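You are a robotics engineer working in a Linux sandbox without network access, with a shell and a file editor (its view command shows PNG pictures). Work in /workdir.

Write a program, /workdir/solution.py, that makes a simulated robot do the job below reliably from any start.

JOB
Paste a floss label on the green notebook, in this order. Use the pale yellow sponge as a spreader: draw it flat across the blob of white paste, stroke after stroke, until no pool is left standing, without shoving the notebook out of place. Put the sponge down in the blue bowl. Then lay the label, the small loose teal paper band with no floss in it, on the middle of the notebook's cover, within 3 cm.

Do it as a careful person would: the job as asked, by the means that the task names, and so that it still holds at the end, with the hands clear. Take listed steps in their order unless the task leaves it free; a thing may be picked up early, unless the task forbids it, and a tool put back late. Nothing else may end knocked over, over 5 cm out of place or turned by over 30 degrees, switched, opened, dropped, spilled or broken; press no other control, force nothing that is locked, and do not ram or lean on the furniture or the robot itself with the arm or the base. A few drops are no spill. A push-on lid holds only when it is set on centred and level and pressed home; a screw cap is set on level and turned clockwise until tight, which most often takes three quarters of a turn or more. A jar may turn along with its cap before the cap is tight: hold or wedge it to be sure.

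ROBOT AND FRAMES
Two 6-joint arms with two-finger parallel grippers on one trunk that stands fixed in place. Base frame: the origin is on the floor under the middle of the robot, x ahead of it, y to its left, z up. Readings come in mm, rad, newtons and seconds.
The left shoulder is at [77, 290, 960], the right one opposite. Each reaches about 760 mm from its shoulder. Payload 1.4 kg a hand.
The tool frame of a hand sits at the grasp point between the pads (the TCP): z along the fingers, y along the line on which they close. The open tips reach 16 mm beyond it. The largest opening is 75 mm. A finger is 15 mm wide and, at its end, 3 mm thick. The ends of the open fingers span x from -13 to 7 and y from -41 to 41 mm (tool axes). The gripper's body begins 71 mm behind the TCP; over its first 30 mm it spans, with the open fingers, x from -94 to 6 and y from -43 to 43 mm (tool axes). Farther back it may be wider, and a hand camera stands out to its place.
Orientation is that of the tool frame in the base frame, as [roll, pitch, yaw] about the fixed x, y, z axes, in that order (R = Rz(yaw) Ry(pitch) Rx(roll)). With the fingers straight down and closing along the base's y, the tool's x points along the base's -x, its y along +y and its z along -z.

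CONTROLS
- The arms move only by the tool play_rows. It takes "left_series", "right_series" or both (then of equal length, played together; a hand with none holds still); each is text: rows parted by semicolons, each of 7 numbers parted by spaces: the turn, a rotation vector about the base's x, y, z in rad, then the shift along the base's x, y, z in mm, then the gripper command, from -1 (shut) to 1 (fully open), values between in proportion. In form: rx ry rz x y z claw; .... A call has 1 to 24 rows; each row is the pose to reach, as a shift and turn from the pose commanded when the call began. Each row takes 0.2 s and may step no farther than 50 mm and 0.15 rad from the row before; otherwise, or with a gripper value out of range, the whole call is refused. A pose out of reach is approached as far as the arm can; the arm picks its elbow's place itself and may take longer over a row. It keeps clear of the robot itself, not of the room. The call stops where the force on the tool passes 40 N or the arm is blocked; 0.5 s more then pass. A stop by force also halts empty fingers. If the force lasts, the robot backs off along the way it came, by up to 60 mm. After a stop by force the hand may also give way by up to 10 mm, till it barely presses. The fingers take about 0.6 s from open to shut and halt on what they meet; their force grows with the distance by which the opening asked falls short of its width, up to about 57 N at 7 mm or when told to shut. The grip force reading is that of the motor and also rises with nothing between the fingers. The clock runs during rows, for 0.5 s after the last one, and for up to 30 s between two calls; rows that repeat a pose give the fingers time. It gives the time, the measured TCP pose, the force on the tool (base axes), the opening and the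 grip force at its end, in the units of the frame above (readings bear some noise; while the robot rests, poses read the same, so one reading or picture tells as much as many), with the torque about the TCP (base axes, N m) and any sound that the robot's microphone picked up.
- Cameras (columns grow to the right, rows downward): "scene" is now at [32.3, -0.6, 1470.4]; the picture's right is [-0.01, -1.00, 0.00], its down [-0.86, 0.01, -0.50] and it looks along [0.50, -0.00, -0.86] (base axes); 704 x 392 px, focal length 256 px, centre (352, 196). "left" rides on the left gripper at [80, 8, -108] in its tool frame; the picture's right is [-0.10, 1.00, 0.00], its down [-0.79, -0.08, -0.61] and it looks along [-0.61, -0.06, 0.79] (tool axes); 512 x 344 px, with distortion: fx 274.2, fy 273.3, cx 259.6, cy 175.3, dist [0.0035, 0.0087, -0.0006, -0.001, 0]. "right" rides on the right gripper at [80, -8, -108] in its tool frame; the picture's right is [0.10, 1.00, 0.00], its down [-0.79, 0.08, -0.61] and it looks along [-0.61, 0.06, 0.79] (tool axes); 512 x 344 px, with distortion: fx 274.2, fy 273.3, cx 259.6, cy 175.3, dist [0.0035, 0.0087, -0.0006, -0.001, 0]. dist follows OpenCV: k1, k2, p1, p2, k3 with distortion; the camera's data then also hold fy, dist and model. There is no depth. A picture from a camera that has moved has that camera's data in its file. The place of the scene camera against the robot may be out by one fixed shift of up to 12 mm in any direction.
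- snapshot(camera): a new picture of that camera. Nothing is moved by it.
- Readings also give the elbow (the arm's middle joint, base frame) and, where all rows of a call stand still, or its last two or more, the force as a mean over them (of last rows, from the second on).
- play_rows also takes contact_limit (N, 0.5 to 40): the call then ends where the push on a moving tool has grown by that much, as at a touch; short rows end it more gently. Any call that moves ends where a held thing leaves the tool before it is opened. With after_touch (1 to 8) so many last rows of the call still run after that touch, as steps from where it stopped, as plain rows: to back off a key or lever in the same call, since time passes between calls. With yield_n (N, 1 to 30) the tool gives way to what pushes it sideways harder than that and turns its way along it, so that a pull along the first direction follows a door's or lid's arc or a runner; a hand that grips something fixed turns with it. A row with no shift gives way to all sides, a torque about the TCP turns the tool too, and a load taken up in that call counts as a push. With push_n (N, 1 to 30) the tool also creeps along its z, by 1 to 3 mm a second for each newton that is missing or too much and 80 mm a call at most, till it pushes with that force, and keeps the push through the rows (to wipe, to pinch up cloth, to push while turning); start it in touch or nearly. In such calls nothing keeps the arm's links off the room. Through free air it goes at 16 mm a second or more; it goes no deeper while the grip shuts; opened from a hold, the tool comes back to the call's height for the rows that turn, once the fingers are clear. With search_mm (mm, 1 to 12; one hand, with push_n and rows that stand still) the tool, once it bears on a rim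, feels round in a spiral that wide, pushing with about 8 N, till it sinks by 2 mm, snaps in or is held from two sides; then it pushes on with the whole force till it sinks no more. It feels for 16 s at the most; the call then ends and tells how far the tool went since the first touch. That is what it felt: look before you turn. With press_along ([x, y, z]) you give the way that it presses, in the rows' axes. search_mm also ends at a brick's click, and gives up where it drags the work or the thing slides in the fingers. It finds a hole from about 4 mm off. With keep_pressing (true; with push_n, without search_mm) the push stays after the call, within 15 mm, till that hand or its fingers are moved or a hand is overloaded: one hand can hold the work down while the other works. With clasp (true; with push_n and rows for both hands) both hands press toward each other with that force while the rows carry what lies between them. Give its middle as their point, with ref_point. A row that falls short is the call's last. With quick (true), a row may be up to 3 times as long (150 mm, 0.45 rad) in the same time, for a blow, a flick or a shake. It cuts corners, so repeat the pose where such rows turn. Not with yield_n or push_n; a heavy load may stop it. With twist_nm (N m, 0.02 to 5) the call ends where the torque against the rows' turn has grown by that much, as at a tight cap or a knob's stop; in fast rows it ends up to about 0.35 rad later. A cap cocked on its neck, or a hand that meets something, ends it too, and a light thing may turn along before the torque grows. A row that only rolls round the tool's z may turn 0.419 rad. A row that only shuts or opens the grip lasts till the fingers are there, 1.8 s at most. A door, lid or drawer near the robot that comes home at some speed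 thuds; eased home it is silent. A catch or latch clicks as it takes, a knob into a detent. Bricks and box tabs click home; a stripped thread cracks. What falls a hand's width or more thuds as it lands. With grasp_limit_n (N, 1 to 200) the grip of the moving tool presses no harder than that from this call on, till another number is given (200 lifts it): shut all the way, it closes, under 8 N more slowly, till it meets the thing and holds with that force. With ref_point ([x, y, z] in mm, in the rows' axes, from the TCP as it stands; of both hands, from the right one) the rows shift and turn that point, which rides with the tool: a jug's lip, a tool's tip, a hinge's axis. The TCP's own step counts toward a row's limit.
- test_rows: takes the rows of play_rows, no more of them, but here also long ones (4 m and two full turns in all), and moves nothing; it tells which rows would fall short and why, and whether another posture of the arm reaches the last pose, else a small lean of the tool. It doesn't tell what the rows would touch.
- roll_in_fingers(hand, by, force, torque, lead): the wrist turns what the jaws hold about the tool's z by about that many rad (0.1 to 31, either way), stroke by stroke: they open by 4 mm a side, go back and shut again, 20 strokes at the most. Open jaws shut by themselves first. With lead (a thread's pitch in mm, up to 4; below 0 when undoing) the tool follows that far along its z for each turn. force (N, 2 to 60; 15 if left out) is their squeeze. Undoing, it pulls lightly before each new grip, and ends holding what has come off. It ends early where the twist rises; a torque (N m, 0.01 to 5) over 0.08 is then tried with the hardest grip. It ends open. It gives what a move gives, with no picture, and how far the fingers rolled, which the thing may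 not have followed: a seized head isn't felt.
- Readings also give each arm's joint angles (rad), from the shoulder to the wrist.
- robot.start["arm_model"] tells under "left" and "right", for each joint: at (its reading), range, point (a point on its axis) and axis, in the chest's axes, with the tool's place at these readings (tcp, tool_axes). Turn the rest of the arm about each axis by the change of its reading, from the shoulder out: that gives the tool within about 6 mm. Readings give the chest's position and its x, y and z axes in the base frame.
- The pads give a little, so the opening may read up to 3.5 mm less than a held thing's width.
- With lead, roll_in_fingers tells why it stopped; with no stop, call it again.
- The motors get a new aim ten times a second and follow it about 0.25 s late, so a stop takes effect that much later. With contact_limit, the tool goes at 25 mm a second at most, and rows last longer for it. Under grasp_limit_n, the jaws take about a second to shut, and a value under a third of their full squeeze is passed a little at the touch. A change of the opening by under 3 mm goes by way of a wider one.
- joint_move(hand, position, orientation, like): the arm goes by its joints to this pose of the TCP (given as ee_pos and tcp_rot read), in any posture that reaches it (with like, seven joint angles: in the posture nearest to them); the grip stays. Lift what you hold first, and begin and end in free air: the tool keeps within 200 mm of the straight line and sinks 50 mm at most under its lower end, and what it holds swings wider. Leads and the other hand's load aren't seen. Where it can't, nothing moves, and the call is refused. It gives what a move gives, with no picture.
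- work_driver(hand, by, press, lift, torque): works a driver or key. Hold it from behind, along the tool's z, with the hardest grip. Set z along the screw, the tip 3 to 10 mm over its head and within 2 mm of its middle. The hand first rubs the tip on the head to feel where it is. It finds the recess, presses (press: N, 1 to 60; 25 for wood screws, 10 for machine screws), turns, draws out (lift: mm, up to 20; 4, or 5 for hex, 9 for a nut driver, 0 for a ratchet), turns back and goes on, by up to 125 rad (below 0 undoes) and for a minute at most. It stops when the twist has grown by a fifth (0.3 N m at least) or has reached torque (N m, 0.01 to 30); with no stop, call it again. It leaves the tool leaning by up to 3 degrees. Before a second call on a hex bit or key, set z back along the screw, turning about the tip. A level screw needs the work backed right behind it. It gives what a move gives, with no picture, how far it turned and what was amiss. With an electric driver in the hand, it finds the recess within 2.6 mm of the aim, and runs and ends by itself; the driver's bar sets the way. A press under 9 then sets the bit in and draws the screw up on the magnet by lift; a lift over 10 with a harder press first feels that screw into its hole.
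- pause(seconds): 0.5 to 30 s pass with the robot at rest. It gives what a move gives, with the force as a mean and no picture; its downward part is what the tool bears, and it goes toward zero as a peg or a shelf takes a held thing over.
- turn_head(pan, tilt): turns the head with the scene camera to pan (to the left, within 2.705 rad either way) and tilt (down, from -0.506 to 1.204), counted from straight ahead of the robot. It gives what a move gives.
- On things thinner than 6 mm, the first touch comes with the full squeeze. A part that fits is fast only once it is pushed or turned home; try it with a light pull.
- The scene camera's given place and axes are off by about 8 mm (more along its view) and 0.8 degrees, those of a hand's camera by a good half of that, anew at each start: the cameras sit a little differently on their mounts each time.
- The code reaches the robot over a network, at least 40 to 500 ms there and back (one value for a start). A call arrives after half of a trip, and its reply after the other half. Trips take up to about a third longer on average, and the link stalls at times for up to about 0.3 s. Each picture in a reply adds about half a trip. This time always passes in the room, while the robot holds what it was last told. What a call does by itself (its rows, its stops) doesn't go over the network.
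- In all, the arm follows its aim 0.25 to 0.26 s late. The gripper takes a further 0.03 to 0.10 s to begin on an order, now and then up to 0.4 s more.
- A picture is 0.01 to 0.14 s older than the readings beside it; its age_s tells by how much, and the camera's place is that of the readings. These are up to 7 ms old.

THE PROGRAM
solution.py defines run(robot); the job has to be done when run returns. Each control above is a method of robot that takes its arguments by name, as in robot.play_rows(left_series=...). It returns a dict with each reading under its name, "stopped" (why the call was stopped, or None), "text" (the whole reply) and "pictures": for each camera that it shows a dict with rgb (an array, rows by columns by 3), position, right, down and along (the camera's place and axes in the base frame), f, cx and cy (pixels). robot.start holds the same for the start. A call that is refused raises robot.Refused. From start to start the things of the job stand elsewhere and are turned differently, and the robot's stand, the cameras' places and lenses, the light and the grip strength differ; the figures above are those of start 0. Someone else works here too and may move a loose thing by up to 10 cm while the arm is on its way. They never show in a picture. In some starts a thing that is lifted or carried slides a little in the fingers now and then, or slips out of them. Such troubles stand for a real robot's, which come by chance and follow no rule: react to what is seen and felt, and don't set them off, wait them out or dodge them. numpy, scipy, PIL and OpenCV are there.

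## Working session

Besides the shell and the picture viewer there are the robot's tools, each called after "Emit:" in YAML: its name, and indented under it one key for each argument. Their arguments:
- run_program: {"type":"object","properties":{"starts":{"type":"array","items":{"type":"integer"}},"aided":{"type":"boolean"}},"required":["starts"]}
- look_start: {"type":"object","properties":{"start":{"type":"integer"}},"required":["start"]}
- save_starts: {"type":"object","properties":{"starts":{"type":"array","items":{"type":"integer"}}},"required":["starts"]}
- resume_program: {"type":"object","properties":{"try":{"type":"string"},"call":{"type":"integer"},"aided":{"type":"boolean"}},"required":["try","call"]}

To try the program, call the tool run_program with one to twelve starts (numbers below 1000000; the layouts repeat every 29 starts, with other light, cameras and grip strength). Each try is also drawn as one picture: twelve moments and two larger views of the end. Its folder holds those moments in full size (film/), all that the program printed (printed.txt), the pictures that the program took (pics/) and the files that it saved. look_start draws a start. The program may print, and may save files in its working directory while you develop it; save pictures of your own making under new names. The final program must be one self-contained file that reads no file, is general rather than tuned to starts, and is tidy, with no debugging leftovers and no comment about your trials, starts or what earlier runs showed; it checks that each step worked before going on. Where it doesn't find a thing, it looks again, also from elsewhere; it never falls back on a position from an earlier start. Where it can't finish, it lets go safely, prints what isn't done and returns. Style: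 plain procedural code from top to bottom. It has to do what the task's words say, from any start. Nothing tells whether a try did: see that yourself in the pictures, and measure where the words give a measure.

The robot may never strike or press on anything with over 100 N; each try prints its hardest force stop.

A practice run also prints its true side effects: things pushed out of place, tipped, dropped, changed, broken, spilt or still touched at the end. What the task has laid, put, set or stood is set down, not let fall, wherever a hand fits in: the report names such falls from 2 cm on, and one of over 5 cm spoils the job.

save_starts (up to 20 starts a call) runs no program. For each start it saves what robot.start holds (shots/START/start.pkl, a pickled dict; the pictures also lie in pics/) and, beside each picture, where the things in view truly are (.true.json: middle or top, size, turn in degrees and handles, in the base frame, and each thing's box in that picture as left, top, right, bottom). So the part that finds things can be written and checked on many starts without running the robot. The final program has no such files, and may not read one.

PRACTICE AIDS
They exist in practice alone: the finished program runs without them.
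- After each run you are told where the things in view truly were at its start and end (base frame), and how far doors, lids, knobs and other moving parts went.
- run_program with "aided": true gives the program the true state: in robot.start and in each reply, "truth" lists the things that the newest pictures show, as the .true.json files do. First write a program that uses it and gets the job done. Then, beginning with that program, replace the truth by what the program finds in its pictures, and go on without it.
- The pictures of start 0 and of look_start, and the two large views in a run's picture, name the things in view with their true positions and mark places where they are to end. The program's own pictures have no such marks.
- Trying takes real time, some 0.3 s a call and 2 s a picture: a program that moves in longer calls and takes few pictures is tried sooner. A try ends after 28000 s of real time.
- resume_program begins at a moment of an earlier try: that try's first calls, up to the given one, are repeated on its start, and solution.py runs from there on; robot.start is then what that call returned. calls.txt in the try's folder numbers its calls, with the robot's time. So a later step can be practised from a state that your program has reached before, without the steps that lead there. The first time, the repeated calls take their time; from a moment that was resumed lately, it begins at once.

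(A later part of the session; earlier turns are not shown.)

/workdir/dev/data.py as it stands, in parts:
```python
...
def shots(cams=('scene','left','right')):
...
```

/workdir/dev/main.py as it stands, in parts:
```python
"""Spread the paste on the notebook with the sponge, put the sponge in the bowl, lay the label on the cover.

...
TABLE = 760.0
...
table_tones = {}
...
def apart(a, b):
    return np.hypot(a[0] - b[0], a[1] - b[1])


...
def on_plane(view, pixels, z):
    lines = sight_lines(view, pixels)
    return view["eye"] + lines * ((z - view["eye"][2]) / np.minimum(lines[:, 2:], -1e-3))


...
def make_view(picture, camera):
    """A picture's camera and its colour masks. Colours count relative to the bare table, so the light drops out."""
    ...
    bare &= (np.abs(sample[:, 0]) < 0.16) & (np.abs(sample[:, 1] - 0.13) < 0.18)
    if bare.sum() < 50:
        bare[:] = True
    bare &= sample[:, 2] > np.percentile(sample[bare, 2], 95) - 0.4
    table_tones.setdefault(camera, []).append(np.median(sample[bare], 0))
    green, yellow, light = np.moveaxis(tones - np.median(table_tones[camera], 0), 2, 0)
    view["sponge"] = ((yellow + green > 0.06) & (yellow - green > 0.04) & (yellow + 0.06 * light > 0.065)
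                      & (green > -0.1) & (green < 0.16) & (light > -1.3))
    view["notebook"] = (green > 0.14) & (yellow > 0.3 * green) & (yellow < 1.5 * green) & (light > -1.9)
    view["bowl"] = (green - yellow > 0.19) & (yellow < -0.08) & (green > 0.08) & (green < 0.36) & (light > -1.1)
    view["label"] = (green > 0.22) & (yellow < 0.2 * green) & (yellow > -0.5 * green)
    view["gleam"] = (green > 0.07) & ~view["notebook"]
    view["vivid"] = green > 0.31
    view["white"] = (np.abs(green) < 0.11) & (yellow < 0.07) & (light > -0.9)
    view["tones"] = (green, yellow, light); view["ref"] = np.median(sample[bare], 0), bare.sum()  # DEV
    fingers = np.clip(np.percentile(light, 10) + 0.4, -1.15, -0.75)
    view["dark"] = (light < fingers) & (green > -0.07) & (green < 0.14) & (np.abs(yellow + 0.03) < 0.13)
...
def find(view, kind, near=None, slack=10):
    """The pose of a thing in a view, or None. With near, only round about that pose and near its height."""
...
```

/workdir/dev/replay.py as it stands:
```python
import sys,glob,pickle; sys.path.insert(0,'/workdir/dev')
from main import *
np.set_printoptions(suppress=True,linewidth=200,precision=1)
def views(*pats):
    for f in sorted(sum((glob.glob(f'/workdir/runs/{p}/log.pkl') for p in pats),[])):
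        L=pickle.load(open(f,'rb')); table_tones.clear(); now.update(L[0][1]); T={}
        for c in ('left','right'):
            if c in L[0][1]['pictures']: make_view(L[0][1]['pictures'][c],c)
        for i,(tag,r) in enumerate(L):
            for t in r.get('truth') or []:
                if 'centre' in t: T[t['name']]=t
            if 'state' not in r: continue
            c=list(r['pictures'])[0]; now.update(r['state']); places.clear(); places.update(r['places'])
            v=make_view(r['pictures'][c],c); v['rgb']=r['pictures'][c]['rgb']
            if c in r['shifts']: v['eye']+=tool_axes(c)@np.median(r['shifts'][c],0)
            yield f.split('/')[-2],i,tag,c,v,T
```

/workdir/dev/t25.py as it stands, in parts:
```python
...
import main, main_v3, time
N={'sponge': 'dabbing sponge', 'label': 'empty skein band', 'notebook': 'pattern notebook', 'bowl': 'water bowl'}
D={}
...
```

View /workdir/pics/h.png

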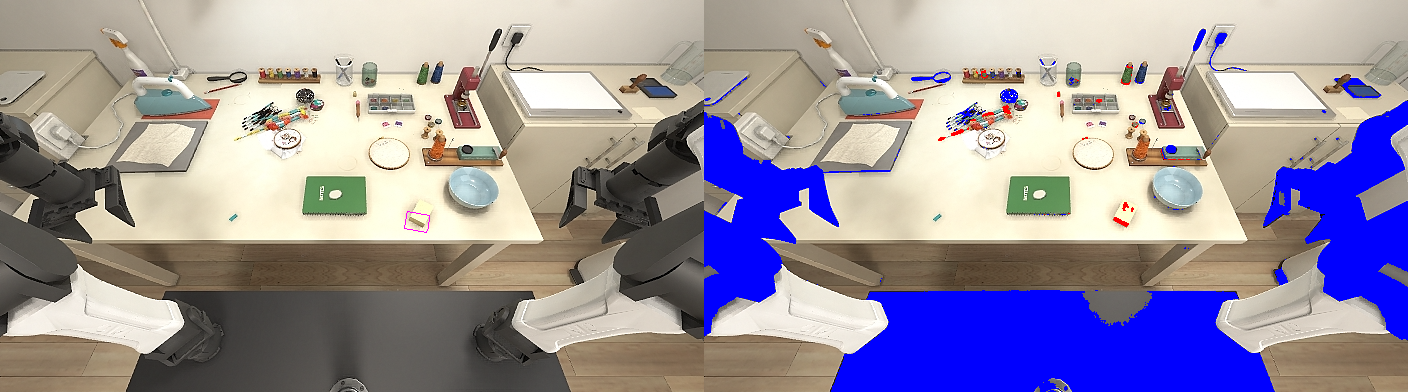

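View /workdir/runs/020_start23/film.png

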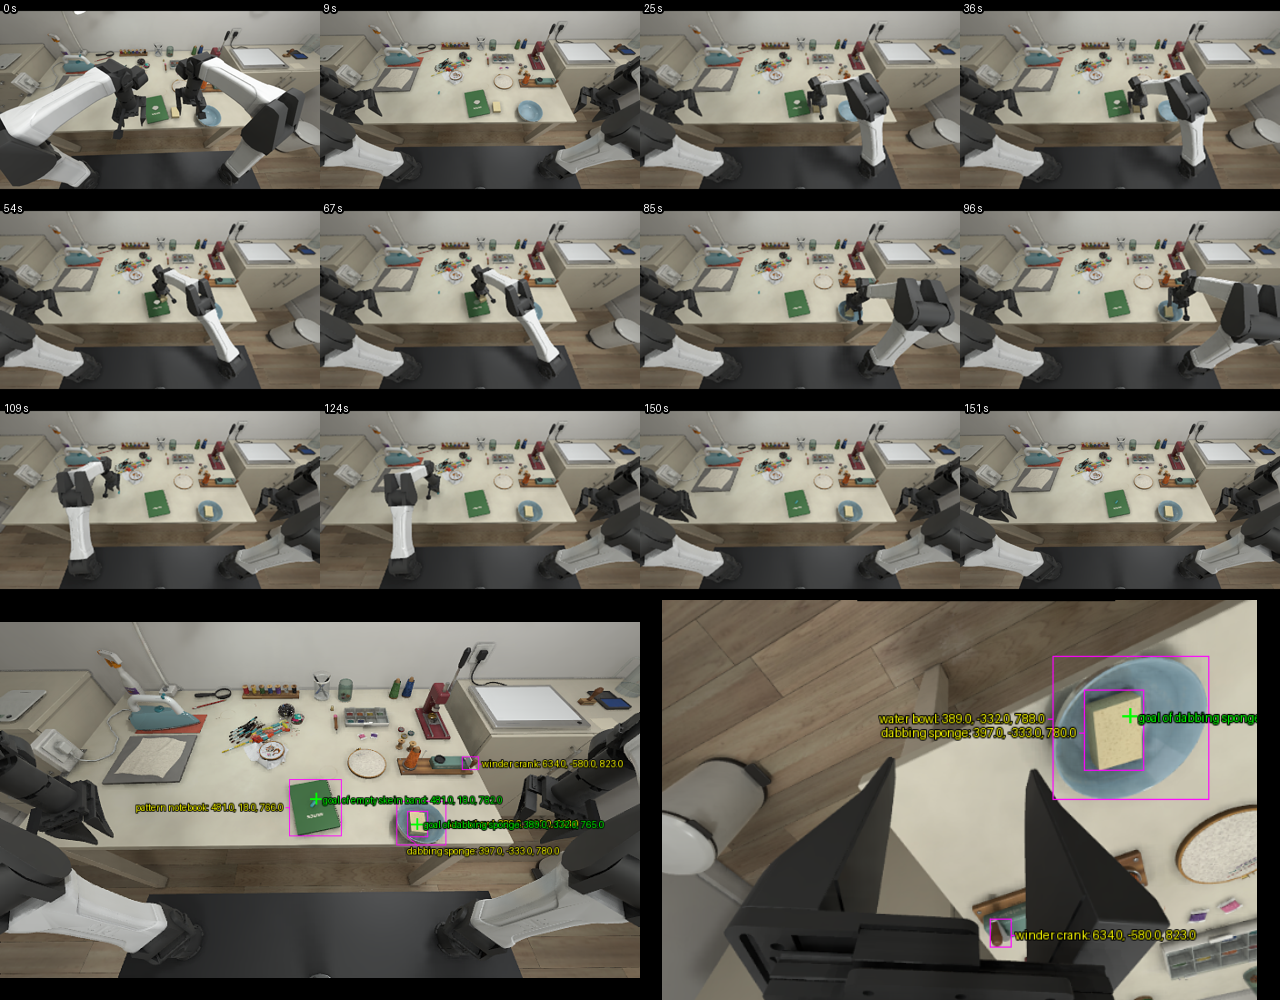

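Emit:
save_starts:
  starts: [100,101,102,103,104,105,106,107,108,109,110,111,112,113,114,115,116,117,118,119]

```text
shots/100: start.pkl, pics/000_scene.true.json, pics/000_right.true.json, pics/000_left.true.json
shots/101: start.pkl, pics/000_scene.true.json, pics/000_right.true.json, pics/000_left.true.json
shots/102: start.pkl, pics/000_scene.true.json, pics/000_right.true.json, pics/000_left.true.json
shots/103: start.pkl, pics/000_scene.true.json, pics/000_right.true.json, pics/000_left.true.json
shots/104: start.pkl, pics/000_scene.true.json, pics/000_right.true.json, pics/000_left.true.json
shots/105: start.pkl, pics/000_scene.true.json, pics/000_right.true.json, pics/000_left.true.json
shots/106: start.pkl, pics/000_scene.true.json, pics/000_right.true.json, pics/000_left.true.json
shots/107: start.pkl, pics/000_scene.true.json, pics/000_right.true.json, pics/000_left.true.json
shots/108: start.pkl, pics/000_scene.true.json, pics/000_right.true.json, pics/000_left.true.json
shots/109: start.pkl, pics/000_scene.true.json, pics/000_right.true.json, pics/000_left.true.json
shots/110: start.pkl, pics/000_scene.true.json, pics/000_right.true.json, pics/000_left.true.json
shots/111: start.pkl, pics/000_scene.true.json, pics/000_right.true.json, pics/000_left.true.json
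shots/112: start.pkl, pics/000_scene.true.json, pics/000_right.true.json, pics/000_left.true.json
shots/113: start.pkl, pics/000_scene.true.json, pics/000_right.true.json, pics/000_left.true.json
shots/114: start.pkl, pics/000_scene.true.json, pics/000_right.true.json, pics/000_left.true.json
shots/115: start.pkl, pics/000_scene.true.json, pics/000_right.true.json, pics/000_left.true.json
shots/116: start.pkl, pics/000_scene.true.json, pics/000_right.true.json, pics/000_left.true.json
shots/117: start.pkl, pics/000_scene.true.json, pics/000_right.true.json, pics/000_left.true.json
shots/118: start.pkl, pics/000_scene.true.json, pics/000_right.true.json, pics/000_left.true.json
shots/119: start.pkl, pics/000_scene.true.json, pics/000_right.true.json, pics/000_left.true.json
```

```bash
cd /workdir/dev; cat data.py; cat > t27.py <<'EOF'
from replay import *
from PIL import Image
for run,i,tag,c,v,T in views('020_start27'):
    if i==4:
        rgb=v['rgb']; g,y,l=v['tones']; print(v['ref'])
        for r in range(196,232,3): print(r,' '.join('%3d,%3d,%3d'%tuple(rgb[r,cc]) for cc in range(404,440,4)))
        print((y[196:232:3,404:440:2]*100).round().astype(int)); print((g[196:232:3,404:440:2]*100).round().astype(int))
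        Image.fromarray(rgb[180:250,380:470]).resize((900,700),Image.NEAREST).save('../pics/h.png'); break
EOF
python t27.py
```

```text
import pickle,json,glob,numpy as np
def shots(cams=('scene','left','right')):
    for s in range(29):
        d=pickle.load(open(f'/workdir/shots/{s}/start.pkl','rb'))
        T={}
        for c in ['scene','left','right']:
            for t in json.load(open(f'/workdir/shots/{s}/pics/000_{c}.true.json'))['things']:
                if 'centre' in t: T[t['name']]=t
        for c in cams:
            B={t['name']:t.get('box') for t in json.load(open(f'/workdir/shots/{s}/pics/000_{c}.true.json'))['things'] if 'centre' in t}
            yield f's{s}',c,d['pictures'][c],T,d,B
def logs(pat='*',cams=('scene','left','right')):
    for f in sorted(glob.glob(f'/workdir/runs/{pat}/log.pkl')):
        L=pickle.load(open(f,'rb')); T={}; st={}
        for i,(tag,r) in enumerate(L):
            if 't' in r: st=r
            B={}
            for t in r.get('truth') or []:
                if 'centre' in t: T[t['name']]=t; B[t['name']]=1
            if i==0: continue
            for c,p in r.get('pictures',{}).items():
                if c in cams: yield f.split('/')[-2]+f':{i}',c,p,dict(T),st,B
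(array([-0. ,  0.1,  5.4], dtype=float32), np.int64(736))
196 255,255,230 255,255,227 254,249,219 253,244,216 254,247,218 254,249,220 255,253,224 253,252,222 252,247,215
199 254,255,229 255,255,227 255,249,218 249,237,206 255,249,211 251,242,211 255,247,217 254,251,219 255,253,222
202 255,253,225 255,249,218 250,239,208 237,226,193 255,254,203 255,255,210 247,237,203 255,251,220 253,249,219
205 255,249,220 254,241,210 236,221,193 255,255,218 250,249,195 255,254,205 255,255,206 255,254,213 255,255,226
208 254,243,212 239,224,194 222,207,179 255,255,208 254,254,201 255,255,205 255,255,203 255,254,213 255,253,223
211 251,238,208 229,214,185 210,200,163 255,255,208 255,255,205 255,255,208 254,253,202 240,228,194 254,246,216
214 253,241,210 231,217,189 255,255,210 255,254,208 255,254,208 255,255,207 255,254,206 245,232,201 255,246,216
217 250,238,208 222,207,176 255,255,215 255,255,210 254,254,208 255,255,211 225,215,180 244,231,200 254,247,217
220 252,244,212 228,212,180 176,155,108 161,143, 94 255,255,212 255,254,209 222,207,178 247,234,202 255,252,222
223 255,251,220 244,231,200 202,187,157 154,135, 93 167,146, 98 255,255,215 240,226,196 254,244,213 255,252,224
226 254,251,221 255,247,215 239,225,193 207,194,167 159,142,108 243,229,197 254,241,210 255,250,221 255,255,230
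229 255,255,228 255,254,224 255,248,217 249,237,206 255,246,216 244,234,204 253,246,216 255,255,229 255,255,232
[[-3 -2 -2 -1 -1 -1 -1 -1 -1 -1 -1 -1 -1 -1 -1  0  0  1]
 [-3 -2 -1 -1  0  0  0  2  3  1  1  0 -1  0  0 -1  0  0]
 [-2 -1  0  0  0  0  2  6  8  8  6  4  2  1  0  0 -1 -1]
 [-1  0  0  0  0  2  4  8 10 10  8  8  8  7  4  0 -1 -1]
 [ 0  0  1  1  2  4  6  8  9  8  8  8  9  8  4  0 -1 -1]
 [ 0  0  1  2  4  5  7  8  8  8  7  8  8  7  3  0  0 -1]
 [ 0  1  1  4  5  6  6  7  6  6  7  7  6  4  1  1  0 -2]
 [ 0  1  3 14  8  5  5  6  6  7  6  5  3  1  1  0 -1 -2]
 [ 0  1  4 16 22 23 17  7  4  5  5  3  2  1  1  0 -1 -2]
 [ 0  0  1  1  3  9 18 22 23 18  7  2  1  1  0 -1 -1 -3]
 [-1  0  0  1  1  1  1  4 10 16  3  0  0  0 -1 -2 -3 -4]
 [-2 -2 -1  0  0  0  0  1  0 -1  0  0  0 -1 -2 -3 -4 -4]]
[[ 4  4  4  3  2  2  1  2  2  2  3  4  4  4  4  3  3  2]
 [ 4  4  4  2  2  0  0  1  2  1  1  1  1  3  3  4  3  3]
 [ 4  3  2  1  0 -1  0  3  4  4  4  2  1  1  2  3  3  3]
 [ 2  0 -1 -2 -2 -2  3  4  4  4  4  4  4  4  3  3  4  4]
 [ 0 -1 -2 -2 -2  1  4  4  4  4  4  4  4  4  3  2  4  4]
 [-1 -2 -2 -2  1  4  4  4  4  4  4  4  4  3  0  0  1  3]
 [ 0 -1 -2  0  4  4  4  4  4  4  4  5  4  0 -1 -1  1  4]
 [ 0 -1 -3 -4  2  4  4  4  4  4  4  4  1 -2 -1  0  2  4]
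 [ 1 -1 -3 -6 -8 -7 -4  2  4  4  4  3 -2 -2 -1  1  3  4]
 [ 3  0 -1 -2 -3 -4 -7 -9 -8 -4  2 -1 -1 -1  1  2  3  4]
 [ 4  3  1 -1 -1 -2 -2 -3 -6 -7 -2  0  0  1  2  4  4  4]
 [ 4  4  4  2  1  0 -1 -1  1  2  1  1  2  3  4  4  4  4]]
```

View /workdir/pics/h.png

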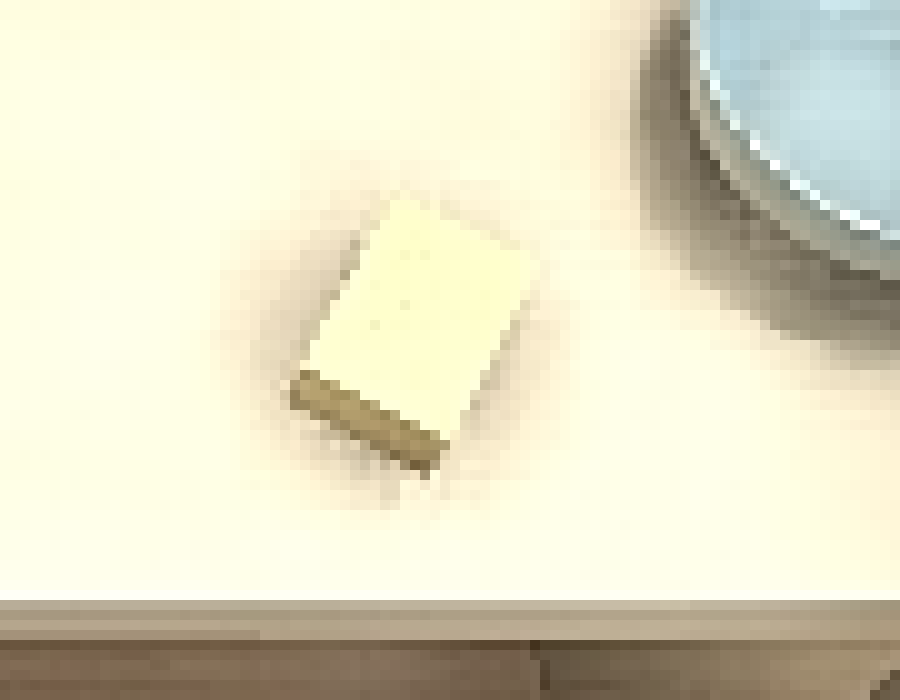

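```bash
cd /workdir/dev; sed -i 's/for s in range(29):/for s in sorted(int(d.split("\/")[-1]) for d in glob.glob("\/workdir\/shots\/*")):/' data.py; cat > t28.py <<'EOF'
from replay import *
from data import shots
R={}
for name,c,pic,T,st,B in shots():
    table_tones.clear(); v=make_view(pic,c); rgb=pic['rgb']
    rows, cols = np.mgrid[0:rgb.shape[0]:2, 0:rgb.shape[1]:2].reshape(2, -1)
    g=on_plane(v,np.c_[cols,rows],TABLE); m=(np.abs(g[:,0]-430)<150)&(np.abs(g[:,1])<450)
    px=rgb[rows[m],cols[m]].astype(int)
    if len(px)<50: R.setdefault(name,[]).append(None); continue
    k=px.sum(1); top=px[k>=np.percentile(k,85)]
    R.setdefault(name,[]).append(np.median(top,0).astype(int).tolist())
for k,v in R.items(): print(k,v)
EOF
python t28.py
```

```text
s0 [[234, 213, 179], [201, 188, 162], [217, 203, 174]]
s1 [[242, 233, 213], [238, 236, 221], [204, 226, 225]]
s2 [[207, 193, 174], [198, 187, 165], [255, 254, 227]]
s3 [[234, 240, 226], [224, 214, 193], [255, 255, 243]]
s4 [[255, 246, 210], [239, 224, 192], [255, 246, 212]]
s5 [[222, 210, 183], [217, 198, 168], [255, 254, 221]]
s6 [[201, 195, 172], [225, 214, 185], [255, 251, 223]]
s7 [[232, 222, 204], [236, 220, 200], [255, 255, 255]]
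s8 [[206, 191, 164], [214, 196, 170], [210, 192, 167]]
s9 [[212, 207, 186], [213, 198, 169], [238, 220, 184]]
s10 [[187, 178, 159], [223, 212, 186], [254, 239, 207]]
s11 [[227, 223, 205], [200, 195, 181], [208, 202, 185]]
s12 [[219, 206, 179], [235, 218, 183], [222, 207, 178]]
s13 [[234, 222, 211], [216, 204, 196], [216, 206, 191]]
s14 [[225, 202, 168], [254, 242, 208], [255, 252, 225]]
s15 [[248, 229, 203], [241, 224, 196], [246, 230, 201]]
s16 [[231, 212, 187], [219, 198, 173], [218, 202, 179]]
s17 [[207, 200, 177], [216, 200, 171], [253, 238, 204]]
s18 [[209, 207, 184], [227, 207, 177], [221, 208, 180]]
s19 [[221, 215, 199], [237, 232, 211], [210, 210, 197]]
s20 [[206, 201, 187], [219, 209, 193], [210, 189, 168]]
s21 [[255, 243, 216], [223, 210, 179], [255, 242, 210]]
s22 [[202, 193, 173], [174, 169, 154], [222, 212, 189]]
s23 [[222, 215, 194], [186, 184, 170], [221, 215, 194]]
s24 [[208, 193, 165], [255, 235, 197], [240, 218, 188]]
s25 [[241, 224, 190], [235, 225, 194], [247, 241, 214]]
s26 [[211, 197, 171], [216, 207, 179], [217, 211, 184]]
s27 [[255, 255, 231], [221, 205, 176], [223, 210, 185]]
s28 [[226, 214, 191], [235, 214, 186], [255, 245, 215]]
s100 [[226, 208, 179], [219, 196, 166], [197, 190, 168]]
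s101 [[237, 226, 193], [211, 195, 164], [213, 203, 175]]
s102 [[146, 139, 124], [196, 186, 162], [254, 242, 215]]
s103 [[251, 226, 194], [253, 236, 206], [248, 242, 219]]
s104 [[181, 180, 165], [217, 213, 197], [199, 200, 184]]
s105 [[248, 234, 206], [249, 231, 204], [255, 252, 224]]
s106 [[202, 194, 174], [194, 191, 172], [227, 218, 196]]
s107 [[237, 228, 213], [215, 201, 185], [227, 218, 201]]
s108 [[215, 206, 183], [212, 197, 171], [197, 181, 156]]
s109 [[221, 215, 192], [216, 204, 179], [219, 204, 177]]
s110 [[238, 220, 186], [216, 199, 165], [208, 194, 160]]
s111 [[201, 191, 166], [187, 176, 154], [227, 209, 177]]
s112 [[236, 207, 178], [175, 160, 137], [246, 231, 202]]
s113 [[198, 185, 160], [206, 191, 164], [191, 178, 157]]
s114 [[204, 193, 175], [195, 185, 165], [195, 190, 171]]
s115 [[180, 185, 178], [184, 180, 166], [193, 192, 183]]
s116 [[225, 219, 198], [233, 229, 203], [255, 250, 228]]
s117 [[227, 214, 189], [231, 227, 203], [235, 231, 206]]
s118 [[255, 251, 218], [192, 189, 166], [218, 211, 184]]
s119 [[200, 187, 162], [172, 166, 150], [202, 196, 174]]
```

```bash
cd /workdir/dev; cp main.py main_v4.py; python - <<'EOF'
s=open('main.py').read()
s=s.replace('''    view["notebook"] = (green > 0.14)''','''    view["sponge"] |= (rgb[..., :2].min(2) > 251) & (yellow > 0.025) & (yellow + green > 0.04)  # where it is overexposed
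    view["notebook"] = (green > 0.14)''')
open('main.py','w').write(s)
EOF
cat > t29.py <<'EOF'
# overexposed head views
from replay import *
import main, main_v4
N={'sponge': 'dabbing sponge', 'label': 'empty skein band', 'notebook': 'pattern notebook', 'bowl': 'water bowl'}
M=[]
for mod in (main,main_v4):
    def mk(f):
        def fb(*a):
            r=f(*a); M.append(r[1]); return r
        return fb
    mod.fit_body=mk(mod.fit_body)
kind=sys.argv[1]
for f in sorted(sum((glob.glob(f'/workdir/runs/{p}/log.pkl') for p in sys.argv[2:]),[])):
    L=pickle.load(open(f,'rb')); T={}; n=0
    for i,(tag,r) in enumerate(L):
        for t in r.get('truth') or []:
            if 'centre' in t: T[t['name']]=t
        if 'state' in r and 'scene' in r['pictures']:
            n+=1
            if n not in ((1,2) if kind=='sponge' else (1,)): continue
            p=r['pictures']['scene']; rgb=p['rgb']; G=np.median(rgb[180:230,250:300,1]); o=f"{f.split('/')[-2]}:{i} G{G:.0f}"
            for top in (255,275,295):
                q=dict(p,rgb=np.clip(rgb*max(1,top/G),0,255).astype(np.uint8)); o+=' |'
                for mod in (main,main_v4):
                    mod.table_tones.clear(); M.clear(); v=mod.make_view(q,'scene'); a=mod.find(v,kind)
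                    o+='   --   ' if a is None else ' %3.0f %.2f'%(apart(a,T[N[kind]]['centre']),max(M))
            print(o,flush=True)
EOF
python t29.py sponge '019*' '020*'
```

```text
019_start10:4 G177 |  17 0.93  48 0.55 |  49 0.54  49 0.50 |   --     49 0.53
019_start10:67 G177 |   8 0.95   9 0.95 |   8 0.94  11 0.92 |  12 0.90   --   
019_start12:4 G198 |  14 0.93   --    |   --      --    |   --      --   
019_start12:67 G198 |  15 0.95   --    |   --      --    |   --      --   
019_start14:3 G190 |  22 0.93   --    |  45 0.57   --    |   --      --   
019_start14:70 G190 |  36 0.96   --    |  34 0.92   --    |   --      --   
019_start16:3 G203 |   1 0.89  30 0.56 |   --      --    |  30 0.54  31 0.57
019_start16:67 G203 |  10 0.92   --    |   --      --    |   --      --   
019_start20:4 G193 |   3 0.96   1 0.95 |   3 0.77   --    |   --      --   
019_start20:70 G192 |  11 0.94   9 0.94 |  29 0.58   --    |   --      --   
019_start22:4 G185 |  24 0.91   --    |   --      --    |   --      --   
019_start22:72 G181 |  41 0.94  39 0.93 |  39 0.91   --    | 719 0.58 719 0.58
019_start23:4 G204 |  16 0.95  20 0.86 |   --     37 0.48 |  37 0.48  37 0.48
019_start23:55 G204 |  15 0.93  20 0.80 |  45 0.54  45 0.49 |  46 0.52  46 0.52
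019_start28:4 G227 |   9 0.91  33 0.45 |   --      --    |   --      --   
019_start28:67 G227 |  16 0.96  12 0.79 |   --      --    |   --      --   
020_start13:4 G209 |   5 0.93   --    |  27 0.46   --    |  28 0.47  27 0.45
020_start13:64 G209 |  16 0.96  12 0.53 |   --      --    |   --      --   
020_start15:4 G222 |  11 0.95   --    |  11 0.52   --    |   --      --   
020_start15:71 G220 |  12 0.94   --    |  14 0.59   --    |   --      --   
020_start18:4 G199 |  16 0.93  12 0.75 |   --      --    |   --      --   
020_start18:66 G199 |  25 0.96  24 0.95 |  21 0.59   --    |   --      --   
020_start19:4 G215 |  19 0.96  12 0.55 |   --      --    |   --      --   
020_start19:70 G213 |  27 0.96  25 0.95 |  23 0.94   --    |   --      --   
020_start21:4 G232 |  10 0.95   --    |  13 0.81   --    |   --      --   
020_start21:66 G227 |  10 0.96  14 0.90 |  13 0.96   --    |   --      --   
020_start23:4 G204 |  15 0.94  21 0.84 |  37 0.48  37 0.48 |  37 0.47  37 0.47
020_start23:70 G204 |   8 0.95   8 0.93 |  11 0.51   --    |   --      --   
020_start24:3 G179 |  20 0.94  11 0.59 |   --      --    |  11 0.52  11 0.52
020_start24:69 G177 |  31 0.94   --    |  10 0.50   9 0.49 |   --      --   
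020_start25:3 G215 |  18 0.95   --    |  41 0.50   --    |   --      --   
020_start25:66 G215 |  29 0.95  27 0.88 |  27 0.95   --    |   --      --   
020_start27:4 G246 |   4 0.86  36 0.58 |  37 0.56  37 0.56 |  38 0.58  38 0.57
020_start27:69 G245 |   6 0.93   3 0.91 |   3 0.88   --    |   --      --   
```

```bash
cd /workdir; grep -h -A4 "look<survey" runs/01[79]*/out.txt runs/020*/out.txt | grep " find " | python3 -c "
import sys,re,collections,numpy as np
D=collections.defaultdict(list)
for l in sys.stdin:
    k=l.split()[1]; m=re.search(r' m \[(.*?)\]',l).group(1); m=sorted([float(x) for x in m.split(',') if x.strip()])[::-1]
    D[k].append((m+[0,0])[:2])
for k,v in D.items(): v=np.array(v); print(k,len(v),np.sort(v[:,0])[:6],np.sort(v[:,1])[::-1][:6])
"
cd dev; cat > t30.py <<'EOF'
from replay import *
from data import shots
N={'sponge': 'dabbing sponge', 'label': 'empty skein band', 'notebook': 'pattern notebook', 'bowl': 'water bowl'}
import main
M=[]; _f=main.fit_body
def fb(*a):
    r=_f(*a); M.append(round(float(r[1]),2)); return r
main.fit_body=fb
for name,c,pic,T,st,B in shots(('left','right')):
    table_tones.clear(); v=make_view(pic,c); o=''
    for k,n in N.items():
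        M.clear(); p=find(v,k)
        if p is None and n not in B: continue
        e=999 if p is None else apart(p,T[n]['centre']) if n in T else 998
        if e>35 or max(M)<.75: o+=f" | {k} e {e:.0f} m {sorted(M)[::-1][:2]} box {B.get(n)}"
    if o: print(name,c,o,flush=True)
EOF
python t30.py
```

```text
notebook 93 [0.96 0.96 0.97 0.97 0.97 0.97] [0. 0. 0. 0. 0. 0.]
sponge 45 [0.57 0.89 0.9  0.92 0.92 0.93] [0.46 0.06 0.04 0.   0.   0.  ]
bowl 45 [0.81 0.82 0.82 0.82 0.83 0.83] [0. 0. 0. 0. 0. 0.]
label 71 [0.62 0.63 0.65 0.69 0.73 0.73] [0.59 0.56 0.54 0.   0.   0.  ]
s0 left  | bowl e 999 m [] box [-3, 217, 8, 265]
s0 right  | notebook e 59 m [0.76] box [436, 198, 521, 257]
s1 left  | label e 32 m [0.71] box [504, 119, 521, 135] | bowl e 999 m [] box None
s1 right  | label e 999 m [] box None
s2 left  | bowl e 999 m [] box [-4, 257, 20, 320]
s2 right  | label e 999 m [] box None
s3 left  | bowl e 999 m [] box None
s3 right  | label e 999 m [] box None | notebook e 40 m [0.83] box [452, 195, 521, 272]
s4 left  | bowl e 999 m [] box [-3, 153, 10, 209]
s5 right  | label e 999 m [] box None
s6 left  | sponge e 54 m [0.96] box [95, 163, 153, 212] | notebook e 46 m [0.82] box [151, 161, 290, 232] | bowl e 91 m [0.9] box [-3, 149, 29, 222]
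s6 right  | sponge e 40 m [0.91] box [419, 211, 467, 253] | label e 999 m [] box None | notebook e 164 m [0.81] box [440, 217, 521, 276]
s7 left  | bowl e 999 m [] box None
s7 right  | sponge e 28 m [0.5] box [430, 193, 506, 236] | label e 999 m [] box None | notebook e 58 m [0.88] box [471, 199, 521, 266]
s8 left  | label e 999 m [] box None | bowl e 999 m [] box None
s8 right  | label e 999 m [] box None
s9 left  | bowl e 999 m [] box None
s9 right  | label e 999 m [] box None
s10 left  | label e 999 m [] box None | bowl e 999 m [] box None
s11 left  | bowl e 999 m [] box [-3, 196, 5, 234]
s11 right  | label e 999 m [] box None
s12 left  | bowl e 999 m [] box None
s12 right  | label e 999 m [] box None | notebook e 49 m [0.68, 0.6] box [278, 152, 434, 237] | bowl e 37 m [0.98] box [-3, 137, 125, 235]
s13 left  | bowl e 999 m [] box None
s13 right  | label e 999 m [] box None
s14 left  | sponge e 58 m [0.65] box [118, 185, 143, 210] | bowl e 57 m [0.98] box [-3, 187, 67, 256]
s14 right  | sponge e 56 m [0.94] box [425, 201, 471, 243] | label e 999 m [] box None | notebook e 44 m [0.9] box [457, 201, 521, 263] | bowl e 47 m [0.98] box [282, 185, 337, 254]
s15 left  | bowl e 999 m [] box None
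s15 right  | label e 999 m [] box None
s16 left  | sponge e 35 m [0.97] box [-2, 174, 64, 231] | bowl e 86 m [0.89] box [-4, 241, 18, 304]
s16 right  | label e 999 m [] box None | notebook e 49 m [0.8] box [445, 195, 521, 256]
s17 left  | bowl e 999 m [] box [-3, 231, 4, 266]
s17 right  | label e 999 m [] box None
s18 right  | label e 999 m [] box None
s19 left  | label e 999 m [] box None
s20 right  | label e 999 m [] box None
s21 left  | bowl e 999 m [] box None
s21 right  | label e 999 m [] box None
s22 right  | label e 999 m [] box None
s23 left  | label e 999 m [] box None
s23 right  | label e 71 m [0.84] box [500, 228, 515, 240]
s24 right  | label e 999 m [] box None | notebook e 60 m [0.83] box [452, 182, 521, 251]
s25 left  | bowl e 999 m [] box None
s25 right  | label e 421 m [0.74] box None | notebook e 72 m [0.85] box [453, 148, 521, 224]
s26 left  | sponge e 42 m [0.96, 0.57] box [-3, 125, 65, 194] | label e 42 m [0.91] box [367, 171, 386, 186] | bowl e 999 m [] box None
s26 right  | label e 38 m [0.83] box [484, 232, 504, 241]
s27 right  | label e 999 m [] box None | notebook e 999 m [] box [481, 221, 521, 271]
s100 left  | bowl e 999 m [] box None
s100 right  | label e 999 m [] box None
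s101 left  | sponge e 36 m [0.93] box [107, 178, 148, 212] | bowl e 50 m [0.97] box [-3, 177, 59, 245]
s101 right  | sponge e 43 m [0.95] box [413, 191, 457, 233] | label e 999 m [] box None | notebook e 66 m [0.57] box [446, 191, 521, 252] | bowl e 44 m [0.97] box [278, 178, 366, 244]
s102 left  | bowl e 999 m [] box None
s102 right  | label e 999 m [] box None
s103 left  | sponge e 42 m [0.97] box [-3, 176, 54, 227] | bowl e 81 m [0.78] box [-4, 240, 11, 294]
s103 right  | label e 999 m [] box None | notebook e 46 m [0.77] box [449, 198, 521, 260]
s104 left  | bowl e 48 m [0.93] box [-3, 204, 20, 273]
s104 right  | label e 71 m [0.85] box [499, 162, 520, 180] | notebook e 58 m [0.92, 0.85] box [298, 185, 447, 254]
s105 right  | label e 999 m [] box None
s106 left  | label e 999 m [] box None
s106 right  | notebook e 8 m [0.68, 0.52] box [281, 142, 425, 219]
s107 right  | label e 999 m [] box None | notebook e 999 m [] box [505, 234, 521, 256]
s108 left  | sponge e 51 m [0.99] box [-4, 72, 67, 155] | bowl e 999 m [] box None
s108 right  | label e 999 m [] box None
s109 left  | bowl e 999 m [] box None
s109 right  | label e 999 m [] box None
s110 left  | label e 999 m [] box None | bowl e 999 m [] box None
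s110 right  | label e 208 m [0.8] box [516, 248, 521, 256]
s111 right  | label e 999 m [] box None
s112 left  | bowl e 999 m [] box None
s112 right  | label e 999 m [] box None | notebook e 61 m [0.92] box [463, 156, 521, 231]
s113 left  | label e 46 m [0.88] box [384, 162, 404, 178] | bowl e 999 m [] box None
s113 right  | label e 61 m [0.87] box [495, 242, 515, 251]
s114 right  | label e 999 m [] box None | notebook e 47 m [0.83] box [469, 208, 521, 271]
s115 left  | bowl e 999 m [] box [-3, 182, 1, 203]
s115 right  | label e 999 m [] box [508, 81, 521, 102]
s116 left  | label e 999 m [] box None | bowl e 36 m [0.98] box [-4, 224, 56, 295]
s116 right  | label e 999 m [] box None | notebook e 71 m [0.91] box [446, 208, 521, 267]
s117 left  | sponge e 36 m [0.98] box [37, 139, 92, 189] | bowl e 47 m [0.94] box [-3, 191, 22, 251]
s117 right  | label e 999 m [] box None | notebook e 41 m [0.9] box [473, 228, 521, 277]
s118 left  | bowl e 999 m [] box [-4, 255, 16, 314]
s118 right  | label e 999 m [] box None
s119 left  | sponge e 36 m [0.96] box [23, 175, 90, 233] | label e 38 m [0.86] box [409, 153, 429, 169] | bowl e 999 m [] box None
s119 right  | label e 999 m [] box None
```

```bash
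cd /workdir; grep -A4 "look<survey" runs/01[79]*/out.txt runs/020*/out.txt | grep -E "find label.* m \[(0\.[56]|.*,)" | cut -c1-200; grep -B3 -E "find label.* m \[(0\.[56]|0\.[0-9]*,)" runs/01[79]*/out.txt runs/020*/out.txt | grep snapshot | cut -c1-120
```

```text
runs/017_start17/out.txt-       find label [404.6 208.6 760.   -0.    0.   -0. ] m [0.9] true [395.0, 211.0, 763.0] -19.0
runs/017_start17/out.txt-       find label [565.   44.7 759.8 156.6  -0.    0.1] m [0.95] true [541.0, 52.0, 776.0] -45.0
runs/017_start17/out.txt-       find label [555.2  43.9 773.1 156.5   0.    0.1] m [0.9] true [541.0, 52.0, 776.0] -45.0
runs/017_start2/out.txt-       find label [447.  346.9 759.8 246.5  -0.   -0. ] m [0.88] true [419.0, 325.0, 763.0] 45.0
runs/017_start2/out.txt-       find label [591.7  61.  760.  153.5  -0.   -0. ] m [0.92] true [547.0, 48.0, 776.0] -48.0
runs/017_start2/out.txt-       find label [582.2  59.9 772.2 153.5  -0.   -0. ] m [0.92] true [547.0, 48.0, 776.0] -48.0
runs/017_start6/out.txt-       find label [395.8 206.  759.7 221.6  -0.   -0. ] m [0.82] true [400.0, 214.0, 763.0] 21.0
runs/017_start6/out.txt-       find label [561.5  45.8 759.8 141.3   0.   -0. ] m [0.91] true [557.0, 56.0, 776.0] -18.0
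runs/017_start6/out.txt-       find label [554.5  45.2 769.3 141.3   0.   -0. ] m [0.91] true [557.0, 56.0, 776.0] -18.0
runs/017_start7/out.txt-       find label [418.7 217.2 759.7  57.8  -0.1   0. ] m [0.54, 0.78] true [406.0, 193.0, 763.0] 41.0
runs/017_start7/out.txt-       find label [483.  102.7 760.  153.7   0.    0. ] m [0.56, 0.9] true [458.0, 81.0, 776.0] -46.0
runs/017_start7/out.txt-       find label [475.2 100.9 772.5 153.7   0.    0. ] m [0.9] true [458.0, 81.0, 776.0] -46.0
runs/017_start7/out.txt-       find label [471.3  69.2 759.8 156.6   0.    0. ] m [0.59, 0.84] true [447.0, 49.0, 776.0] -53.0
runs/017_start7/out.txt-       find label [463.6  68.  772.4 156.6   0.    0. ] m [0.84] true [447.0, 49.0, 776.0] -53.0
runs/019_start10/out.txt-       find label [493.4 194.  759.8 261.8  -0.    0. ] m [0.65] true [504.0, 179.0, 763.0] -95.0
runs/019_start10/out.txt-       find label [442.   12.  759.9 143.5  -0.    0. ] m [0.86] true [444.0, -2.0, 776.0] -56.0
runs/019_start10/out.txt-       find label [435.9  11.9 770.6 143.5   0.    0.1] m [0.86] true [444.0, -2.0, 776.0] -56.0
runs/019_start12/out.txt-       find label [480.5 388.4 759.7 102.6  -0.    0. ] m [0.69] true [491.0, 397.0, 763.0] -82.0
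runs/019_start12/out.txt-       find label [438.8  44.5 760.  148.2  -0.    0. ] m [0.9] true [443.0, 50.0, 776.0] -55.0
runs/019_start12/out.txt-       find label [433.8  43.9 769.  148.2  -0.    0. ] m [0.9] true [443.0, 50.0, 776.0] -55.0
runs/019_start14/out.txt-       find label [599.9 129.9 759.6 218.9  -0.1   0.1] m [0.89] true [583.0, 138.0, 763.0] -160.0
runs/019_start14/out.txt-       find label [572.4 -14.  759.7 158.9   0.    0.1] m [0.93] true [546.0, -2.0, 776.0] 132.0
runs/019_start14/out.txt-       find label [563.  -13.7 772.  159.1  -0.    0.1] m [0.93] true [546.0, -2.0, 776.0] 132.0
runs/019_start16/out.txt-       find label [417.9 330.5 759.6 111.   -0.   -0. ] m [0.83] true [416.0, 324.0, 763.0] 95.0
runs/019_start16/out.txt-       find label [552.7  52.1 759.9 148.3   0.   -0. ] m [0.87] true [539.0, 48.0, 776.0] 169.0
runs/019_start16/out.txt-       find label [545.5  51.4 769.7 148.3   0.   -0. ] m [0.87] true [539.0, 48.0, 776.0] 169.0
runs/019_start16/out.txt-       find label [561.8  52.4 759.9 148.5   0.   -0. ] m [0.87] true [548.0, 48.0, 776.0] 171.0
runs/019_start16/out.txt-       find label [554.3  51.6 770.  148.5   0.   -0. ] m [0.87] true [548.0, 48.0, 776.0] 171.0
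runs/019_start20/out.txt-       find label [483.8 308.3 759.9  90.    0.    0. ] m [0.96] true [484.0, 304.0, 763.0] -102.0
runs/019_start20/out.txt-       find label [497.6 107.2 759.9 157.5  -0.    0. ] m [0.98] true [490.0, 104.0, 776.0] 176.0
runs/019_start20/out.txt-       find label [489.5 105.3 772.3 157.6  -0.    0. ] m [0.95] true [490.0, 104.0, 776.0] 176.0
runs/019_start22/out.txt-       find label [549.2 278.2 759.6 148.    0.    0.1] m [0.87] true [526.0, 282.0, 763.0] 125.0
runs/019_start22/out.txt-       find label [525.3 -13.2 760.1 142.8  -0.   -0.1] m [0.94] true [494.0, -2.0, 776.0] 123.0
runs/019_start22/out.txt-       find label [516.7 -13.  772.5 142.8  -0.   -0.1] m [0.94] true [494.0, -2.0, 776.0] 123.0
runs/019_start28/out.txt-       find label [335.6 232.  759.6   9.4  -0.    0.1] m [0.9] true [336.0, 240.0, 763.0] -12.0
runs/019_start28/out.txt-       find label [363.4 209.2 759.9 177.1   0.   -0. ] m [0.9] true [365.0, 218.0, 763.0] -23.0
runs/019_start28/out.txt-       find label [445.2  95.  759.7 156.5   0.    0.1] m [0.92] true [439.0, 103.0, 776.0] -46.0
runs/019_start28/out.txt-       find label [438.2  93.4 771.9 156.6   0.    0.1] m [0.92] true [439.0, 103.0, 776.0] -46.0
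runs/020_start13/out.txt-       find label [465.5 432.6 759.7  30.4  -0.1   0.1] m [0.77] true [466.0, 430.0, 763.0] -168.0
runs/020_start13/out.txt-       find label [490.2 327.8 759.5  57.9  -0.2   0.1] m [0.82] true [490.0, 326.0, 763.0] -108.0
runs/020_start13/out.txt-       find label [496.8 208.4 759.5  13.9  -0.1   0.2] m [0.85] true [495.0, 208.0, 763.0] 178.0
runs/020_start13/out.txt-       find label [487.3 144.1 759.7 170.6  -0.    0.3] m [0.85] true [477.0, 142.0, 776.0] -170.0
runs/020_start13/out.txt-       find label [478.8 141.4 773.1 170.7  -0.    0.3] m [0.85] true [477.0, 142.0, 776.0] -170.0
runs/020_start13/out.txt-       find label [450.6  48.9 759.8 146.    0.    0.1] m [0.9] true [442.0, 50.0, 776.0] 165.0
runs/020_start13/out.txt-       find label [442.6  47.9 773.5 146.1   0.    0.1] m [0.9] true [442.0, 50.0, 776.0] 165.0
runs/020_start15/out.txt-       find label [325.7 265.6 759.7 158.4   0.    0. ] m [0.73] true [336.0, 266.0, 763.0] -44.0
runs/020_start15/out.txt-       find label [432.7  97.4 759.9 -15.2  -0.    0. ] m [0.82] true [437.0, 97.0, 776.0] -47.0
runs/020_start15/out.txt-       find label [427.8  96.1 769.4 -18.7   0.    0. ] m [0.84] true [437.0, 97.0, 776.0] -47.0
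runs/020_start18/out.txt-       find label [432.4 330.9 759.8 163.1  -0.    0. ] m [0.73] true [440.0, 343.0, 763.0] 133.0
runs/020_start18/out.txt-       find label [498.3  34.1 759.9 149.3   0.    0. ] m [0.9] true [493.0, 46.0, 776.0] 127.0
runs/020_start18/out.txt-       find label [490.8  33.5 771.5 149.3   0.    0. ] m [0.9] true [493.0, 46.0, 776.0] 127.0
runs/020_start19/out.txt-       find label [565.8 226.1 759.8  25.8  -0.1  -0. ] m [0.62] true [554.0, 237.0, 763.0] -4.0
runs/020_start19/out.txt-       find label [520.2 -12.2 759.9 146.    0.    0.1] m [0.88] true [496.0, -2.0, 776.0] -54.0
runs/020_start19/out.txt-       find label [512.5 -12.1 771.2 146.    0.    0.1] m [0.88] true [496.0, -2.0, 776.0] -54.0
runs/020_start21/out.txt-       find label [422.2 357.6 759.8 165.1  -0.    0. ] m [0.63] true [432.0, 363.0, 763.0] -39.0
runs/020_start21/out.txt-       find label [440.2  39.2 759.7 139.3   0.    0. ] m [0.8] true [442.0, 42.0, 776.0] -57.0
runs/020_start21/out.txt-       find label [434.6  38.7 769.6 139.3   0.    0. ] m [0.8] true [442.0, 42.0, 776.0] -57.0
runs/020_start23/out.txt-       find label [560.7 322.3 759.7   6.3  -0.    0.1] m [0.79] true [576.0, 315.0, 763.0] -20.0
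runs/020_start23/out.txt-       find label [475.7  27.1 759.7 151.7   0.    0.1] m [0.87] true [481.0, 20.0, 776.0] -52.0
runs/020_start23/out.txt-       find label [467.3  26.6 773.3 151.7   0.    0.2] m [0.85] true [481.0, 20.0, 776.0] -52.0
runs/020_start24/out.txt-       find label [413.7 240.4 759.6  49.3  -0.1   0.1] m [0.8] true [392.0, 236.0, 763.0] 33.0
runs/020_start24/out.txt-       find label [519.9  50.6 759.8 147.2   0.1   0.1] m [0.85] true [487.0, 50.0, 776.0] -49.0
runs/020_start24/out.txt-       find label [510.9  49.7 773.  147.1   0.1   0.1] m [0.84] true [487.0, 50.0, 776.0] -49.0
runs/020_start25/out.txt-       find label [441.7 384.8 759.7  69.8  -0.1   0. ] m [0.81] true [427.0, 373.0, 763.0] -130.0
runs/020_start25/out.txt-       find label [439.  381.8 759.8 248.   -0.1   0. ] m [0.79] true [424.0, 370.0, 763.0] -90.0
runs/020_start25/out.txt-       find label [476.2 280.6 759.6 201.2  -0.1   0.2] m [0.8] true [458.0, 272.0, 763.0] -172.0
runs/020_start25/out.txt-       find label [470.9  46.6 760.  149.8  -0.    0.1] m [0.84] true [445.0, 47.0, 776.0] 126.0
runs/020_start25/out.txt-       find label [460.7  45.6 776.2 145.3  -0.   -0. ] m [0.86] true [445.0, 47.0, 776.0] 126.0
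runs/020_start27/out.txt-       find label [406.9 394.7 759.7 144.2  -0.   -0. ] m [0.84] true [406.0, 377.0, 763.0] 123.0
runs/020_start27/out.txt-       find label [502.8  61.6 759.9 161.5  -0.    0.1] m [0.88] true [490.0, 50.0, 776.0] 130.0
runs/020_start27/out.txt-       find label [494.   60.4 773.4 161.4  -0.    0.1] m [0.88] true [490.0, 50.0, 776.0] 130.0
runs/017_start7/out.txt- 72 snapshot {'camera': 'scene'} look<survey<label_on_middle<lay_label
runs/017_start7/out.txt- 96 snapshot {'camera': 'scene'} look<survey<label_on_middle<lay_label
runs/017_start7/out.txt-130 snapshot {'camera': 'scene'} look<survey<label_on_middle<lay_label
runs/019_start10/out.txt- 69 snapshot {'camera': 'scene'} look<survey<label_on_middle<lay_label
runs/019_start12/out.txt- 69 snapshot {'camera': 'scene'} look<survey<label_on_middle<lay_label
runs/020_start19/out.txt- 72 snapshot {'camera': 'scene'} look<survey<label_on_middle<lay_label
runs/020_start21/out.txt- 68 snapshot {'camera': 'scene'} look<survey<label_on_middle<lay_label
```

```bash
cd /workdir/dev; cat > t31.py <<'EOF'
from replay import *
import main
from PIL import Image
C=[]; _f=main.fit_body
def fb(*a):
    r=_f(*a); C.append((r,a[2])); return r
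main.fit_body=fb
ims=[]
for a in sys.argv[1:]:
    r,n=a.split(':')
    for run,i,tag,c,v,T in views(r):
        if i!=int(n): continue
        C.clear(); find(v,'label')
        for (p,m),patch in C:
            y,x=np.argwhere(patch).mean(0).astype(int); print(a,p,round(m,2),patch.sum(),v['vivid'][patch].mean().round(2), np.round(v['tones'][0][patch].max(),2))
            im=v['rgb'].copy(); mm=im.copy(); mm[v['label']]=(255,0,0); mm[patch]=(255,0,255)
            ims.append(np.vstack([cv2.resize(q[y-20:y+20,x-20:x+20],(200,200),interpolation=cv2.INTER_NEAREST) for q in (im,mm)]))
        break
Image.fromarray(np.hstack(ims)).save('../pics/h.png')
EOF
python t31.py 017_start7:72 019_start10:69 020_start19:72 020_start21:68 019_start20:72
```

```text
017_start7:72 [418.7 217.2 759.7   1.   -0.    0. ] 0.78 21 0.67 0.53
019_start10:69 [493.4 194.1 759.8   1.4  -0.    0. ] 0.65 15 0.27 0.38
020_start19:72 [568.2 227.6 759.7   0.3  -0.    0. ] 0.79 19 0.63 0.47
020_start21:68 [422.6 357.9 759.8   2.9  -0.    0. ] 0.63 17 0.65 0.41
019_start20:72 [483.8 308.2 759.9   1.6   0.    0. ] 0.96 23 0.83 0.49
```

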